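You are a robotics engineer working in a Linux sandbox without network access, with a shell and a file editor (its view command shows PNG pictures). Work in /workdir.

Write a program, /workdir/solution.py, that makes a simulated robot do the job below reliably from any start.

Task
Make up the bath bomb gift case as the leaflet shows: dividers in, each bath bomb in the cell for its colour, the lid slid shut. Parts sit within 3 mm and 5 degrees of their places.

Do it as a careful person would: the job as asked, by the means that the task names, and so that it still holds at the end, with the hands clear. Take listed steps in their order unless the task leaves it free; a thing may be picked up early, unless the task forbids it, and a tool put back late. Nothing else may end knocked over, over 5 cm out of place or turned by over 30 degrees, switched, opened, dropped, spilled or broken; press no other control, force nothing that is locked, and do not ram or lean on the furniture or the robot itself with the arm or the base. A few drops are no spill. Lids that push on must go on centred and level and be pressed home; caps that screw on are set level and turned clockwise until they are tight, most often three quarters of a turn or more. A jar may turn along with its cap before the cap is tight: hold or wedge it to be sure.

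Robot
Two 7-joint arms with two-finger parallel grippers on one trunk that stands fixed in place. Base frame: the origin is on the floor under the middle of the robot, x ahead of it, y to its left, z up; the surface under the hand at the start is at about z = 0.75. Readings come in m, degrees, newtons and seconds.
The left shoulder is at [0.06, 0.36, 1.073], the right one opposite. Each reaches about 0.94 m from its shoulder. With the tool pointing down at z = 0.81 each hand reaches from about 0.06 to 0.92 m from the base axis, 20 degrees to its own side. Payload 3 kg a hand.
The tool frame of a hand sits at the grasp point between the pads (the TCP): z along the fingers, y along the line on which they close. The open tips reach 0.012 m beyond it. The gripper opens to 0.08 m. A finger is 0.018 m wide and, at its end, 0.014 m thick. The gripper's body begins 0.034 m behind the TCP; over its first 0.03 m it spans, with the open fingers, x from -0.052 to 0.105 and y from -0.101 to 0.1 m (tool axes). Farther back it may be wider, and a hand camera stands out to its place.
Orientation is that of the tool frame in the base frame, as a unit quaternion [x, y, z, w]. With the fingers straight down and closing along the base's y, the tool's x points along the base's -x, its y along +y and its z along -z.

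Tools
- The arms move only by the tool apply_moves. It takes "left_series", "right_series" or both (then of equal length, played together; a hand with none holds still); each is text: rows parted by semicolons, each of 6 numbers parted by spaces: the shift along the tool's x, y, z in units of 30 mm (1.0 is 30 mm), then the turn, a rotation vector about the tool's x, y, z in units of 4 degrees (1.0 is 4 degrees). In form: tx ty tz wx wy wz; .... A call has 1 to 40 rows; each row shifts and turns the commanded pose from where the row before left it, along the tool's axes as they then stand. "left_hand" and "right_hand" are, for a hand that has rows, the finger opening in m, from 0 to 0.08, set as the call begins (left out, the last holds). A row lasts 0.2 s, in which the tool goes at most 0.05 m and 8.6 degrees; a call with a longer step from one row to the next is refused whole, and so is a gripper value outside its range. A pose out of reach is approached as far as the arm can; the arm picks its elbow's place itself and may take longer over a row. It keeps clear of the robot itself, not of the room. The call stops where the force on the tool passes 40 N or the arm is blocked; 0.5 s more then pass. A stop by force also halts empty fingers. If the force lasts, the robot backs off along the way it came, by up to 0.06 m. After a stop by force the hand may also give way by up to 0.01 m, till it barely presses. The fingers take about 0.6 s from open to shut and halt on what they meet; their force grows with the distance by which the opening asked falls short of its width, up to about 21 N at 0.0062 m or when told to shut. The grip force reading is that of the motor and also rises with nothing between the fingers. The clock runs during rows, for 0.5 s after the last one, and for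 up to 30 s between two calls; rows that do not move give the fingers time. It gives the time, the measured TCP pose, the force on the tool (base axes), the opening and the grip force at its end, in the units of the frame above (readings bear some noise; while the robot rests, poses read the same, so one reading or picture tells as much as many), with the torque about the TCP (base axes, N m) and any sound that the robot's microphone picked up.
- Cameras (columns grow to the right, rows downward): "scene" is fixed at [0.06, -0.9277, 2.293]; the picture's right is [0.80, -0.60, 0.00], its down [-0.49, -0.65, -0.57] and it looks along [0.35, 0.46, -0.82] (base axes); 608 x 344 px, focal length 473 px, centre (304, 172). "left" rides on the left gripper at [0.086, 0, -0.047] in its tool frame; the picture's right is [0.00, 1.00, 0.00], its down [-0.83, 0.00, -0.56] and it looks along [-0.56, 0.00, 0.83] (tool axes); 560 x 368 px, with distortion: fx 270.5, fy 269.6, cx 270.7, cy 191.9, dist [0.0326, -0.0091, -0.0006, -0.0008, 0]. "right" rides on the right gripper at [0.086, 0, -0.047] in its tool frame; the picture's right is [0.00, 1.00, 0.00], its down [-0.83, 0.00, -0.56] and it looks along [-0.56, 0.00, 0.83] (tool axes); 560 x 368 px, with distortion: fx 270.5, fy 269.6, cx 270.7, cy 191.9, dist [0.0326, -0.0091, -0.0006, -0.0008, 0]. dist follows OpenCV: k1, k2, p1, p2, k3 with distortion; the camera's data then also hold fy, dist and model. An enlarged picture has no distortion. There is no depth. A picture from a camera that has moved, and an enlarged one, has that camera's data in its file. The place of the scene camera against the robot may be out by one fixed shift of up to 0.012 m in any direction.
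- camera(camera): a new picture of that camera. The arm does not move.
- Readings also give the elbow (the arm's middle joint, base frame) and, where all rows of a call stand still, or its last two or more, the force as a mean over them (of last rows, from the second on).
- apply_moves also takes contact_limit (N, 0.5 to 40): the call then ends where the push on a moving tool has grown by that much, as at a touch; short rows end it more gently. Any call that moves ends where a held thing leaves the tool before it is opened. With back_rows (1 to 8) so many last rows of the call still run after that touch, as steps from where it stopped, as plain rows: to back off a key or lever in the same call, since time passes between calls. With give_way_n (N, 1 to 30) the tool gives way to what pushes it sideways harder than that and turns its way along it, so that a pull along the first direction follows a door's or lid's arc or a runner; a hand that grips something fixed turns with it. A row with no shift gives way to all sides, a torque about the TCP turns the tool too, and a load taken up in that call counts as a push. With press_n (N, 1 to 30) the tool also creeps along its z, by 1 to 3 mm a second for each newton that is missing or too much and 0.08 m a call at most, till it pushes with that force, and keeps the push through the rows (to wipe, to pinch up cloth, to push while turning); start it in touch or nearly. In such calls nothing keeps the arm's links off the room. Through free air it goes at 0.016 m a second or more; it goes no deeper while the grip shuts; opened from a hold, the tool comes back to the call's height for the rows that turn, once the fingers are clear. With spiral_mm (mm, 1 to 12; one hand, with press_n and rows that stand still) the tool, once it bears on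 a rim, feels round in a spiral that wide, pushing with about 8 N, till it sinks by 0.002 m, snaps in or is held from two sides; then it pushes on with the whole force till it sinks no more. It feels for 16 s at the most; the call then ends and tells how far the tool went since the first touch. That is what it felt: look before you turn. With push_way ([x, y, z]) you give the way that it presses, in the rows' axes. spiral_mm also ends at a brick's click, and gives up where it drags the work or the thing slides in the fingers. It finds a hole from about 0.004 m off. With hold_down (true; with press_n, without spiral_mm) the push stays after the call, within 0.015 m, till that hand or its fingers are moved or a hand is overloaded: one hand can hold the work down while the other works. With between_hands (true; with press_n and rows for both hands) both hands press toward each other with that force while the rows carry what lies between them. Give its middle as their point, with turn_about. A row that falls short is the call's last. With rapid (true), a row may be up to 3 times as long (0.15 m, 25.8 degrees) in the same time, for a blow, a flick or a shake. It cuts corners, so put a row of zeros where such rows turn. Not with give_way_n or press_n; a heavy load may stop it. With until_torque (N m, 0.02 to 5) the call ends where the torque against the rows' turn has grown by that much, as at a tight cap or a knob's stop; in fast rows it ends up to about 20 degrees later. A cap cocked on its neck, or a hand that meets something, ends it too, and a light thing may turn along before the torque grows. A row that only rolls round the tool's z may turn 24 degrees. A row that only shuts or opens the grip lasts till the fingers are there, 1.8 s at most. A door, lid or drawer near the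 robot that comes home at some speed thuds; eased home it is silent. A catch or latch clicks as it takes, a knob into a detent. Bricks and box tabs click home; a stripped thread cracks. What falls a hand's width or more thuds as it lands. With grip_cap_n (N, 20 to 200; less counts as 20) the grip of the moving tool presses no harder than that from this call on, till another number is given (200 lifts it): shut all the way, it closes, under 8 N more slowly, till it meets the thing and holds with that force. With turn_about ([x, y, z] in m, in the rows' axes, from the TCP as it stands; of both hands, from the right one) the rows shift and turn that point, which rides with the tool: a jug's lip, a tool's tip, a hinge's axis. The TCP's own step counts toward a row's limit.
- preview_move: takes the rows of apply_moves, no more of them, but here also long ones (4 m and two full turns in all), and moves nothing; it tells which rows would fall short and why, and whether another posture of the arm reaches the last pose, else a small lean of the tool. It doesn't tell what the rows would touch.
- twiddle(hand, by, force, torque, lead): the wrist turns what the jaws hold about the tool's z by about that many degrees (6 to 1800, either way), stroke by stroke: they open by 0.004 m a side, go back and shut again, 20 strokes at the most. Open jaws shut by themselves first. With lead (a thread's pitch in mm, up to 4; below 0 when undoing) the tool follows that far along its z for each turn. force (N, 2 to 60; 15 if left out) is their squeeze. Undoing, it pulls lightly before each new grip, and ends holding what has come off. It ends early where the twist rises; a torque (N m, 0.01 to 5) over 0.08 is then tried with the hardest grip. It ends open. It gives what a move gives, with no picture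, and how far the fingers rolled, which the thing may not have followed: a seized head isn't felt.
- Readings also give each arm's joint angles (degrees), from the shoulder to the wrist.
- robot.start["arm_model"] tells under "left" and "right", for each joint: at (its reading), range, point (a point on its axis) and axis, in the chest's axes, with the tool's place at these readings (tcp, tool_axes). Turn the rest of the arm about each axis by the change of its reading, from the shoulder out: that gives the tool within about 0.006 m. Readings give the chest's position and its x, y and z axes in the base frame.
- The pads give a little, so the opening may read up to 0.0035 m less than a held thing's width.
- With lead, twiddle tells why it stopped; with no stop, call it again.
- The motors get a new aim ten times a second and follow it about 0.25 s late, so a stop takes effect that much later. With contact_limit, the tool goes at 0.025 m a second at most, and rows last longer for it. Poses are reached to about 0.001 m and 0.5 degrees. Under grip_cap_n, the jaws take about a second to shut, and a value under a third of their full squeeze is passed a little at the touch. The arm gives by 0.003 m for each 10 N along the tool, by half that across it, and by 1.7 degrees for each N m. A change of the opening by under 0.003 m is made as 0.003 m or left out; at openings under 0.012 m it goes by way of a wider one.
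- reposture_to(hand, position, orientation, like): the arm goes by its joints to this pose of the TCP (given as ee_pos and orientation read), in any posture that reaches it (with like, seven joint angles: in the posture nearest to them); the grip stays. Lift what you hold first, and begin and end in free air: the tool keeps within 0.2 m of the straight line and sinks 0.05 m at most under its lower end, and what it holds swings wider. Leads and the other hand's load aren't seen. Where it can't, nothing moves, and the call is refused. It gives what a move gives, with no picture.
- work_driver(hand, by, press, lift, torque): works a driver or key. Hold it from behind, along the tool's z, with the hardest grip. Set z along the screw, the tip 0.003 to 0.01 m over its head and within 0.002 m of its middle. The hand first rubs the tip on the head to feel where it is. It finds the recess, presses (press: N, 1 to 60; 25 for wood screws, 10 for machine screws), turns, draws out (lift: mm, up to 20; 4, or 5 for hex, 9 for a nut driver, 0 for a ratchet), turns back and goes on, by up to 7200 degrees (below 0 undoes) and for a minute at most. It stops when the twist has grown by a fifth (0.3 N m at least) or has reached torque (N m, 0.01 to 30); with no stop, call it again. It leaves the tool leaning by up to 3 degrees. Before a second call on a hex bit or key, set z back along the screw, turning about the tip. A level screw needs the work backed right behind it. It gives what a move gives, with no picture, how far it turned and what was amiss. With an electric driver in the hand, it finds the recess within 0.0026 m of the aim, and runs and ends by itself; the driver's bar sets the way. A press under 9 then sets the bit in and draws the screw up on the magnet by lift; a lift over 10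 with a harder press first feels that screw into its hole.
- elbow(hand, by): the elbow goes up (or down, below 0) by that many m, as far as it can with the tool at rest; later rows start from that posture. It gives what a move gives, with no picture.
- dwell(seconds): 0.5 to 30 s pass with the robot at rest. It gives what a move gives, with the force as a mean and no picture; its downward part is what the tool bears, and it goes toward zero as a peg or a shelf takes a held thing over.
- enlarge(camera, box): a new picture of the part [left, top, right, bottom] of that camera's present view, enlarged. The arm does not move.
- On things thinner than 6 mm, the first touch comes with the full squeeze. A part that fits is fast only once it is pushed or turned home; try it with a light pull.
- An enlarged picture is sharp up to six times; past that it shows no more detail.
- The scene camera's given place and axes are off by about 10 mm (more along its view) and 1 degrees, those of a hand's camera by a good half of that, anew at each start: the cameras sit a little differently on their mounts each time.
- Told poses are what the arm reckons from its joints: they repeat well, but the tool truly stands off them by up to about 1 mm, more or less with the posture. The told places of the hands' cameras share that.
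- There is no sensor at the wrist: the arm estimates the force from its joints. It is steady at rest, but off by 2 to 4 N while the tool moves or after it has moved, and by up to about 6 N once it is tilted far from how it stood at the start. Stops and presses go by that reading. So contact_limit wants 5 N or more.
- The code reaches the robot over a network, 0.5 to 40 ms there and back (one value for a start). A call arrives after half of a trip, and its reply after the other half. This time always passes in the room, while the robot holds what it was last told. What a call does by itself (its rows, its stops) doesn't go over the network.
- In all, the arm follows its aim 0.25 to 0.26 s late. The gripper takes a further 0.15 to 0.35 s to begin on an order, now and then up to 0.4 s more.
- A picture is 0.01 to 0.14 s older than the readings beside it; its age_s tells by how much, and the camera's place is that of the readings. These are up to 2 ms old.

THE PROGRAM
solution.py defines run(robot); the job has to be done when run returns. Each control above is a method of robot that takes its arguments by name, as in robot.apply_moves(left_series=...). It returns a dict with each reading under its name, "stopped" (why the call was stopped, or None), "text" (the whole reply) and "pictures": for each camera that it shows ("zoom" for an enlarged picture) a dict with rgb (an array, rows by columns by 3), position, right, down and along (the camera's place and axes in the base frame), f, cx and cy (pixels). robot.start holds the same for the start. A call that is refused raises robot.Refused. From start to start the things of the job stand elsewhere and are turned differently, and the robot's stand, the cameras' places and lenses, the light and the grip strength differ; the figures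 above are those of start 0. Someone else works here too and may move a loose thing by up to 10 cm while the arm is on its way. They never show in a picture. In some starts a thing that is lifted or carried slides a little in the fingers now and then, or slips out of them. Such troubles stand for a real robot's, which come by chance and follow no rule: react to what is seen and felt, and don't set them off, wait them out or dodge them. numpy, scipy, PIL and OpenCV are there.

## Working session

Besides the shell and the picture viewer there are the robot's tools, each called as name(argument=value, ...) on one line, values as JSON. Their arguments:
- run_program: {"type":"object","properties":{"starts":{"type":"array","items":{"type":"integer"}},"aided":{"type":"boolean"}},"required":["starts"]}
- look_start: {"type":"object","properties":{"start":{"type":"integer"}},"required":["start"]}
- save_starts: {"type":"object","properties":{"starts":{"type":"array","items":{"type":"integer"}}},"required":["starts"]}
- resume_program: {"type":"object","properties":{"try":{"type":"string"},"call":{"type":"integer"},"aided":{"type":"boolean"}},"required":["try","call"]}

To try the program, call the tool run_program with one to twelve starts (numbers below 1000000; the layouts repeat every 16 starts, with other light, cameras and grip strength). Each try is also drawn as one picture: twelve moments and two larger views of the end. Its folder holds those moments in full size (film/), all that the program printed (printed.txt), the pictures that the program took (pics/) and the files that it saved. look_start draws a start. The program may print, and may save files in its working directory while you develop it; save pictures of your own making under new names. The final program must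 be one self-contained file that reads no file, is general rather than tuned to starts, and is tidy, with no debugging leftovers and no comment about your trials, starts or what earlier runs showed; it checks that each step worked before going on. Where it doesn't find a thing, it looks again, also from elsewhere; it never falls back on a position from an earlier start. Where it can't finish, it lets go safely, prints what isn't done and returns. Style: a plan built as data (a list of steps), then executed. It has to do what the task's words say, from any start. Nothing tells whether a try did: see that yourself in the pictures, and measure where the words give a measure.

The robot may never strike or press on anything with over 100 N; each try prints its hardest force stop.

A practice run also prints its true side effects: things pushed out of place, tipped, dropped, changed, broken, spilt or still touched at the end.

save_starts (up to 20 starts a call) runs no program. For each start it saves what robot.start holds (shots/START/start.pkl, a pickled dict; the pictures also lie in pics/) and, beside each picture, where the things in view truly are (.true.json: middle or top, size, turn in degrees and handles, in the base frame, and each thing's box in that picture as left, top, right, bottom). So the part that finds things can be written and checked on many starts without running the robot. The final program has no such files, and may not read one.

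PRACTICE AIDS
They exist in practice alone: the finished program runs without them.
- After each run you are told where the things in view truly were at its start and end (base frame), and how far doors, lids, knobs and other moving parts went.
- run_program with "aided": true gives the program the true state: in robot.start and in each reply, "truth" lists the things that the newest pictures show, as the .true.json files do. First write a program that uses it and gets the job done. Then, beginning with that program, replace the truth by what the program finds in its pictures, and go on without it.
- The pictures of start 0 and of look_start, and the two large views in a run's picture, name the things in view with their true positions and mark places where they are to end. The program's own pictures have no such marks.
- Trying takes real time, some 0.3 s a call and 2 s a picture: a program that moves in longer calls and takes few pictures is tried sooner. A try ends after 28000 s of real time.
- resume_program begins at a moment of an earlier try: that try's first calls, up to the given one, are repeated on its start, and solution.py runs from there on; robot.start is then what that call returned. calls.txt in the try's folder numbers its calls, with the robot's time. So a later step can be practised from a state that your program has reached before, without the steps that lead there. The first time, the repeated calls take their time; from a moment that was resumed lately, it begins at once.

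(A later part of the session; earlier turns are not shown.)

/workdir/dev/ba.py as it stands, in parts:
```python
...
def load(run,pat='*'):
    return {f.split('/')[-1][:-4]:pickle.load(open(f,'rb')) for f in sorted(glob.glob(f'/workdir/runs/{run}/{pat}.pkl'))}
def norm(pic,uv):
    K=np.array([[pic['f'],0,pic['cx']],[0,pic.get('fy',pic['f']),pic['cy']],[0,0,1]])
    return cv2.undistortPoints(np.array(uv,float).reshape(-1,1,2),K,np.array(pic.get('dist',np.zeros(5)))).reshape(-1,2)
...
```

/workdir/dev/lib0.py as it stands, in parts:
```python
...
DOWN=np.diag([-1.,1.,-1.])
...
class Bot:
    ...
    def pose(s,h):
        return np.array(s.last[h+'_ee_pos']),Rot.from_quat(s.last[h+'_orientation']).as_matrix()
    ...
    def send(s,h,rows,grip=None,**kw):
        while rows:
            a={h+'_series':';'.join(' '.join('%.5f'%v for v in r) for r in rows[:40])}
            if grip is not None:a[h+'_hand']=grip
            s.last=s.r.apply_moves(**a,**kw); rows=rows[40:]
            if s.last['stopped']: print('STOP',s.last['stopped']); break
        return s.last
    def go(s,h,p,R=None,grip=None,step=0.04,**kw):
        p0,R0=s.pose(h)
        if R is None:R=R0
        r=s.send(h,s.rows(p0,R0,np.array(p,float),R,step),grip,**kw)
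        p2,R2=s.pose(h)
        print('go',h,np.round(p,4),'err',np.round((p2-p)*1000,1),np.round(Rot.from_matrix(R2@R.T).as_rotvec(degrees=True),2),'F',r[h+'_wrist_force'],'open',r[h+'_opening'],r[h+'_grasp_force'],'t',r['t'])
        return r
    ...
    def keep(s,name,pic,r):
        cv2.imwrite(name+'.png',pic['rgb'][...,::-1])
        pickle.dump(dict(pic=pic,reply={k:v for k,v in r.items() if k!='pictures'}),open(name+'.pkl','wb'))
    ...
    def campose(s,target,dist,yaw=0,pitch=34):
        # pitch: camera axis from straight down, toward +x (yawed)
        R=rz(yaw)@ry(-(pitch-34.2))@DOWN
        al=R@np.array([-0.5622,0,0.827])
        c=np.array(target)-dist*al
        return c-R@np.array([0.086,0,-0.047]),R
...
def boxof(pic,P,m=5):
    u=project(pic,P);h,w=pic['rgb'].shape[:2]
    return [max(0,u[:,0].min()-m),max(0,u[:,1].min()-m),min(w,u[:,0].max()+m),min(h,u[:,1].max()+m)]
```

```bash
cd /workdir && ls runs/009_start9/pics | head -30; cat runs/009_start9/pics/$(ls runs/009_start9/pics | grep left.json | head -1); echo; cat runs/009_start9/calls.txt | cut -c1-200 | head -12; python3 - <<'E'
import pickle,numpy as np,glob
from scipy.spatial.transform import Rotation as Rot
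np.set_printoptions(suppress=True,linewidth=200)
for s in list(range(16))+[16,42,1010,500003]:
    d=pickle.load(open(f'shots/{s}/start.pkl','rb'))
    o=[]
    for h in('left','right'):
        p=d['pictures'][h];R=Rot.from_quat(d[h+'_orientation']).as_matrix()
        o+=[np.round(R.T@(p['position']-d[h+'_ee_pos'])*1e3,1),np.round(R.T@p['along'],4),np.round(d[h+'_ee_pos'],3),np.round(Rot.from_matrix(R@np.diag([-1,1,-1.])).as_rotvec(degrees=True))]
    print(s,*o)
print(d.keys()); print(d['arm_model']['left'])
E
```

```text
000_left.json
000_left.png
000_right.json
000_right.png
000_scene.json
000_scene.png
006_left.json
006_left.png
013_left.json
013_left.png
016_left.json
016_left.png
018_left.json
018_left.png
021_left.json
021_left.png
026_scene.json
026_scene.png
032_right.json
032_right.png
038_right.json
038_right.png
044_right.json
044_right.png
050_right.json
050_right.png
056_right.json
056_right.png
062_right.json
062_right.png
{"position": [0.4426, 0.1833, 1.0648], "right": [0.0023, 1.0, 0.0007], "down": [0.8267, -0.0023, 0.5627], "along": [0.5627, -0.0007, -0.8267], "f": 270.5, "cx": 270.7, "cy": 191.9, "fy": 269.6, "dist": [0.0326, -0.0091, -0.0006, -0.0008, 0], "model": "radial", "age_s": 0.053}
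1 1.6 s apply_moves
2 3.3 s apply_moves
3 4.4 s apply_moves
4 6.3 s apply_moves
5 6.3 s camera
6 8.4 s apply_moves
7 10.7 s apply_moves
8 12.4 s apply_moves
9 13.6 s apply_moves
10 17.1 s apply_moves
11 17.1 s camera
12 18.0 s apply_moves
0 [ 85.2   0.1 -47.7] [-0.5622 -0.0006  0.827 ] [0.566 0.033 1.05 ] [0. 0. 0.] [ 86.    0.3 -47.5] [-0.5623 -0.0006  0.8269] [ 0.464 -0.407  1.035] [0. 0. 0.]
1 [ 85.8  -0.5 -47.8] [-0.5613 -0.0004  0.8276] [0.584 0.251 1.032] [0. 0. 0.] [ 88.2   0.5 -45.3] [-0.562  -0.0009  0.8272] [ 0.588 -0.26   1.109] [0. 0. 0.]
2 [ 86.1   0.4 -47.7] [-0.5616  0.0002  0.8274] [0.558 0.188 1.031] [0. 0. 0.] [ 85.9  -0.3 -47.7] [-0.5608  0.      0.8279] [ 0.523 -0.312  1.076] [ 0. -0.  0.]
3 [ 85.7   0.3 -47.8] [-0.5619  0.0003  0.8273] [0.463 0.227 1.07 ] [0. 0. 0.] [ 80.2  -0.2 -39.3] [-0.5627  0.0014  0.8267] [ 0.555 -0.204  1.053] [ 0.  0. -0.]
4 [ 86.1  -0.2 -47.6] [-0.5624  0.0009  0.8269] [0.538 0.265 1.108] [ 0.  0. -0.] [ 86.1  -0.4 -47.4] [-0.5626 -0.0001  0.8267] [ 0.474 -0.248  1.109] [0. 0. 0.]
5 [ 86.3   0.3 -47.6] [-0.5623  0.001   0.8269] [0.511 0.157 1.092] [0. 0. 0.] [ 85.6  -0.5 -47.8] [-0.5622  0.0021  0.827 ] [ 0.64  -0.262  1.006] [ 0. -0.  0.]
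6 [ 85.5   0.2 -47.5] [-0.5607 -0.0011  0.8281] [0.578 0.032 1.01 ] [0. 0. 0.] [ 86.1   0.3 -47.6] [-0.5611 -0.0009  0.8278] [ 0.491 -0.329  1.002] [0. 0. 0.]
7 [ 84.2  -0.3 -45.1] [-0.563  -0.0023  0.8264] [0.649 0.201 1.017] [0. 0. 0.] [ 85.4  -0.4 -47.4] [-0.5627 -0.0027  0.8267] [ 0.578 -0.329  1.031] [0. 0. 0.]
8 [ 85.5  -0.1 -47.9] [-0.5634  0.0014  0.8262] [0.525 0.123 1.064] [0. 0. 0.] [ 85.9   0.4 -47.6] [-0.563   0.001   0.8265] [ 0.49  -0.331  1.013] [0. 0. 0.]
9 [ 86.2  -0.3 -47.7] [-0.5627  0.0004  0.8267] [0.529 0.183 1.017] [ 0.  0. -0.] [ 87.3  -0.3 -46.2] [-0.5618 -0.0016  0.8273] [ 0.612 -0.3    1.007] [ 0. -0.  0.]
10 [ 85.6  -0.3 -48. ] [-0.5627 -0.0008  0.8267] [0.424 0.569 1.062] [0. 0. 0.] [ 85.1   0.3 -47.4] [-0.5622 -0.0011  0.8269] [ 0.585 -0.359  1.013] [ 0. -0.  0.]
11 [ 85.6   0.6 -48. ] [-0.5622 -0.0017  0.827 ] [0.487 0.252 1.07 ] [ 0. -0.  0.] [ 86.3  -0.2 -47.9] [-0.5617 -0.0009  0.8274] [ 0.55  -0.184  1.066] [0. 0. 0.]
12 [ 85.9  -0.1 -47.8] [-0.5607  0.0001  0.828 ] [0.523 0.212 1.092] [0. 0. 0.] [ 85.5  -0.2 -47.7] [-0.5614 -0.0003  0.8276] [ 0.466 -0.292  1.025] [0. 0. 0.]
13 [ 85.6  -0.2 -47.7] [-0.5612  0.001   0.8277] [0.531 0.229 1.007] [ 0. -0. -0.] [ 85.4   0.1 -47.8] [-0.5618  0.0004  0.8273] [ 0.585 -0.208  1.107] [0. 0. 0.]
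14 [ 85.4   0.1 -47.7] [-0.563  -0.0012  0.8264] [0.625 0.043 1.051] [0. 0. 0.] [ 86.3   0.2 -47.5] [-0.5626 -0.0009  0.8267] [ 0.539 -0.376  1.055] [0. 0. 0.]
15 [ 85.7   0.2 -47.7] [-0.5636 -0.0008  0.8261] [0.651 0.034 1.086] [-0.  0.  0.] [ 86.1  -0.4 -47.3] [-0.5641 -0.0005  0.8257] [ 0.398 -0.335  1.04 ] [ 0.  0. -0.]
16 [ 85.5  -0.5 -47.9] [-0.562  -0.0014  0.8272] [0.563 0.024 1.039] [0. 0. 0.] [ 85.8   0.5 -47.6] [-0.5624 -0.0013  0.8269] [ 0.477 -0.342  1.032] [0. 0. 0.]
42 [ 86.2  -0.2 -47.7] [-0.5614 -0.0018  0.8275] [0.572 0.152 1.027] [0. 0. 0.] [ 85.7  -0.4 -47.5] [-0.5621 -0.002   0.827 ] [ 0.295 -0.708  1.041] [0. 0. 0.]
1010 [ 85.5  -0.3 -47.8] [-0.5614 -0.0003  0.8275] [0.575 0.139 1.009] [0. 0. 0.] [ 85.4  -0.3 -47.6] [-0.5619 -0.0004  0.8272] [ 0.549 -0.374  1.018] [0. 0. 0.]
500003 [ 86.1  -0.3 -47.4] [-0.5639  0.0009  0.8259] [0.52  0.15  1.105] [ 0.  0. -0.] [ 85.8  -0.5 -47.4] [-0.5647  0.      0.8254] [ 0.565 -0.317  1.08 ] [0. 0. 0.]
dict_keys(['stopped', 'text', 't', 'left_ee_pos', 'left_orientation', 'left_wrist_force', 'left_ft_torque', 'left_opening', 'left_grasp_force', 'left_joint angles', 'left_elbow', 'right_ee_pos', 'right_orientation', 'right_wrist_force', 'right_ft_torque', 'right_opening', 'right_grasp_force', 'right_joint angles', 'right_elbow', 'chest position', 'chest axes', 'pictures', 'arm_model'])
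{'at': [19.28, -8.52, 5.08, 123.26, 0.75, 65.38, 23.92], 'range': [[-164.0, 164.0], [-99.0, 99.0], [-164.0, 164.0], [6.0, 174.0], [-164.0, 164.0], [-33.0, 179.0], [-209.0, 119.0]], 'point': [[0.06, 0.36, 0.0], [0.06, 0.36, 0.0], [0.0158, 0.3755, 0.3125], [0.0901, 0.3417, 0.3247], [0.4398, 0.185, 0.2387], [0.4398, 0.185, 0.2387], [0.52, 0.1495, 0.1315]], 'axis': [[0.0, 0.0, -1.0], [0.3301, 0.9439, 0.0], [0.1398, -0.0489, -0.989], [0.4115, 0.9113, 0.0131], [-0.8298, 0.3687, 0.419], [0.4065, 0.9136, 0.0012], [0.0019, -0.0021, 1.0]], 'slides': [False, False, False, False, False, False, False], 'tcp': [0.5199, 0.1497, 0.0315], 'tool_axes': [[-1.0, 0.0012, 0.0019], [0.0012, 1.0, 0.0021], [-0.0019, 0.0021, -1.0]]}
```

```bash
cd /workdir && python3 - <<'E'
import json,glob,numpy as np
for s in range(16):
    T={}
    for f in glob.glob(f'shots/{s}/pics/*.true.json'):
        for t in json.load(open(f))['things']: T[(t['name'],tuple(t['centre']))]=t
    out=[]
    for (n,c),t in sorted(T.items()):
        if 'bomb' in n and c[2]>0.776: continue
        out.append(f"{n.split()[0][:4]}{n.split()[-1][:3]}({c[0]*1e3:.0f},{c[1]*1e3:.0f},{t['yaw']+90:.0f})")
    print(s,' '.join(out))
E
```

```text
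0 longdiv(741,165,0) longdiv(769,165,0) shordiv(797,165,0) shordiv(825,165,0) slidlid(625,168,0) whittra(650,-349,0) woodcas(753,-115,0) yellbom(689,-520,224)
1 greytra(632,362,-3) longdiv(688,359,-3) longdiv(716,358,-3) pinkbom(567,-289,62) shordiv(743,357,-3) shordiv(771,355,-3) slidlid(572,367,-3) woodcas(662,92,-2)
2 greytra(685,265,0) longdiv(741,265,0) longdiv(769,265,0) pinkbom(734,-409,15) shordiv(797,265,0) shordiv(825,265,0) slidlid(625,268,0) woodcas(760,16,2) yellbom(616,-412,122)
3 longdiv(735,334,9) longdiv(763,339,9) pinkbom(618,-338,81) shordiv(791,343,9) shordiv(818,348,9) slidlid(621,318,9) whittra(621,-187,-5) woodcas(700,50,0)
4 greytra(692,399,-1) longdiv(748,398,-1) longdiv(776,397,-1) shordiv(804,396,-1) shordiv(832,396,-1) slidlid(632,403,-1) woodcas(727,113,-15) yellbom(629,-312,195) yellbom(748,-310,-69)
5 longdiv(745,332,2) longdiv(773,333,2) pinkbom(715,-358,-32) shordiv(801,333,2) shordiv(829,334,2) slidlid(629,331,2) whittra(655,-190,-4) woodcas(724,61,0)
6 longdiv(648,214,1) longdiv(676,214,1) shordiv(704,215,1) shordiv(732,215,1) slidlid(532,214,1) whittra(561,-289,3) woodcas(595,-41,-1) yellbom(573,-473,156)
7 bluebom(689,-369,190) greytra(683,348,3) longdiv(739,351,3) longdiv(767,352,3) shordiv(795,354,3) shordiv(823,355,3) slidlid(623,347,3) woodcas(724,69,15)
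8 longdiv(789,260,1) longdiv(817,261,1) pinkbom(797,-415,134) shordiv(845,261,1) shordiv(873,262,1) slidlid(673,261,1) whittra(684,-230,-1) woodcas(781,14,0) yellbom(680,-418,-35)
9 longdiv(787,351,-2) longdiv(815,350,-2) shordiv(843,349,-2) shordiv(871,348,-2) slidlid(671,358,-2) whittra(697,-189,5) woodcas(761,91,6) yellbom(708,-367,173)
10 longdiv(841,165,0) longdiv(869,165,0) pinkbom(725,-493,-64) shordiv(897,165,0) shordiv(925,165,0) slidlid(725,167,0) whittra(715,-346,1) woodcas(802,-96,-2) yellbom(849,-512,259)
11 longdiv(641,365,0) longdiv(669,365,0) shordiv(697,365,0) shordiv(725,365,0) slidlid(525,367,0) whittra(545,-150,0) woodcas(596,107,6) yellbom(639,-302,138)
12 longdiv(741,315,0) longdiv(769,315,0) pinkbom(619,-344,190) shordiv(797,315,0) shordiv(825,315,0) slidlid(625,317,0) whittra(653,-191,0) woodcas(707,49,-3) yellbom(718,-370,235)
13 greytra(581,366,1) longdiv(637,367,1) longdiv(665,368,1) shordiv(693,368,1) shordiv(721,369,1) slidlid(521,367,1) woodcas(590,109,1) yellbom(511,-302,17) yellbom(608,-318,47)
14 longdiv(738,182,2) longdiv(766,183,2) shordiv(794,183,2) shordiv(822,184,2) slidlid(622,181,2) whittra(628,-374,-2) woodcas(732,-101,-8) yellbom(667,-571,-76)
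15 greytra(684,193,3) longdiv(740,196,3) longdiv(768,198,3) shordiv(796,199,3) shordiv(824,201,3) slidlid(624,191,3) woodcas(710,-96,-3) yellbom(619,-503,217) yellbom(749,-509,20)
```

```bash
cd /workdir && cat > dev/ex6.py <<'E'
def span(h,p,R):
    S=np.array([0.06,0.36 if h=='left' else -0.36,1.073]);z=R[:,2]
    d=p-0.207*z-S; a=d@z
    return np.hypot(np.linalg.norm(d-a*z)-0.088,a)
def run(robot):
    b=Bot(robot); T={}
    def note(r):
        for t in r.get('truth',[]): T[(t['name'],tuple(np.round(t['centre'],2)))]=t
    def full(h,name):
        r=b.r.enlarge(camera=h,box=[0,0,560,368]); b.keep(name,r['pictures']['zoom'],r); note(r)
    def look(h,target,dist,yaw,pitch,name,half=None):
        p,R=b.campose(target,dist,yaw,pitch)
        while span(h,p,R)>0.705 and pitch<70:
            pitch+=2; p,R=b.campose(target,dist,yaw,pitch)
        b.go(h,p,R); b.send(h,[[0]*6]*2)
        if half is None: return full(h,name)
        p,R=b.pose(h); Rc=R@np.array([[0,1,0],[-0.827,0,-0.5622],[-0.5622,0,0.827]]).T
        pic=dict(position=p+R@[0.086,0,-0.047],right=Rc[:,0],down=Rc[:,1],along=Rc[:,2],f=270.5,cx=270.7,cy=191.9,rgb=np.zeros((368,560)))
        P=np.array(target)+[[i*half,j*half,0] for i in(1,-1) for j in(1,-1)]
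        r=b.r.enlarge(camera=h,box=[int(v) for v in boxof(pic,P)]); b.keep(name,r['pictures']['zoom'],r); note(r)
    note(robot.start)
    b.go('right',[0.45,-0.42,1.08],DOWN)
    b.go('left',[0.50,0.15,1.12],DOWN); b.send('left',[[0]*6]*2); full('left','survey'); note(b.r.camera(camera='left'))
    get=lambda n:[t for t in T.values() if n in t['name']]
    c=np.array(get('case')[0]['centre'])+[0,0,0.025]
    for k,(y,p) in enumerate([(0,35),(-70,35),(-25,15),(25,48)]): look('left',c,0.30,y,p,'lc%d'%k,0.125)
    l=np.array(get('lid')[0]['centre'])
    look('left',l+[0.06,0,0],0.33,0,25,'tray',0.18)
    look('left',l+[0.15,0,0],0.22,-90,30,'div',0.11)
    look('left',l+[0,0.03,0],0.22,0,30,'lid',0.12)
    b.go('left',[0.45,0.42,1.08],DOWN)
    b.go('right',[0.52,-0.30,1.08],DOWN); b.send('right',[[0]*6]*2); full('right','bsurvey'); note(b.r.camera(camera='right'))
    B=np.mean([t['centre'] for t in get('bomb')],0)
    look('right',B,0.30,0,25,'bombs',0.18)
    for k,(y,p) in enumerate([(60,35),(10,45)]): look('right',c,0.30,y,p,'rc%d'%k,0.125)
    b.go('right',[0.45,-0.42,1.08],DOWN)
    pickle.dump(T,open('truth.pkl','wb'))
E
cat dev/lib0.py dev/ex6.py > solution.py
```

```text
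(no output)
```

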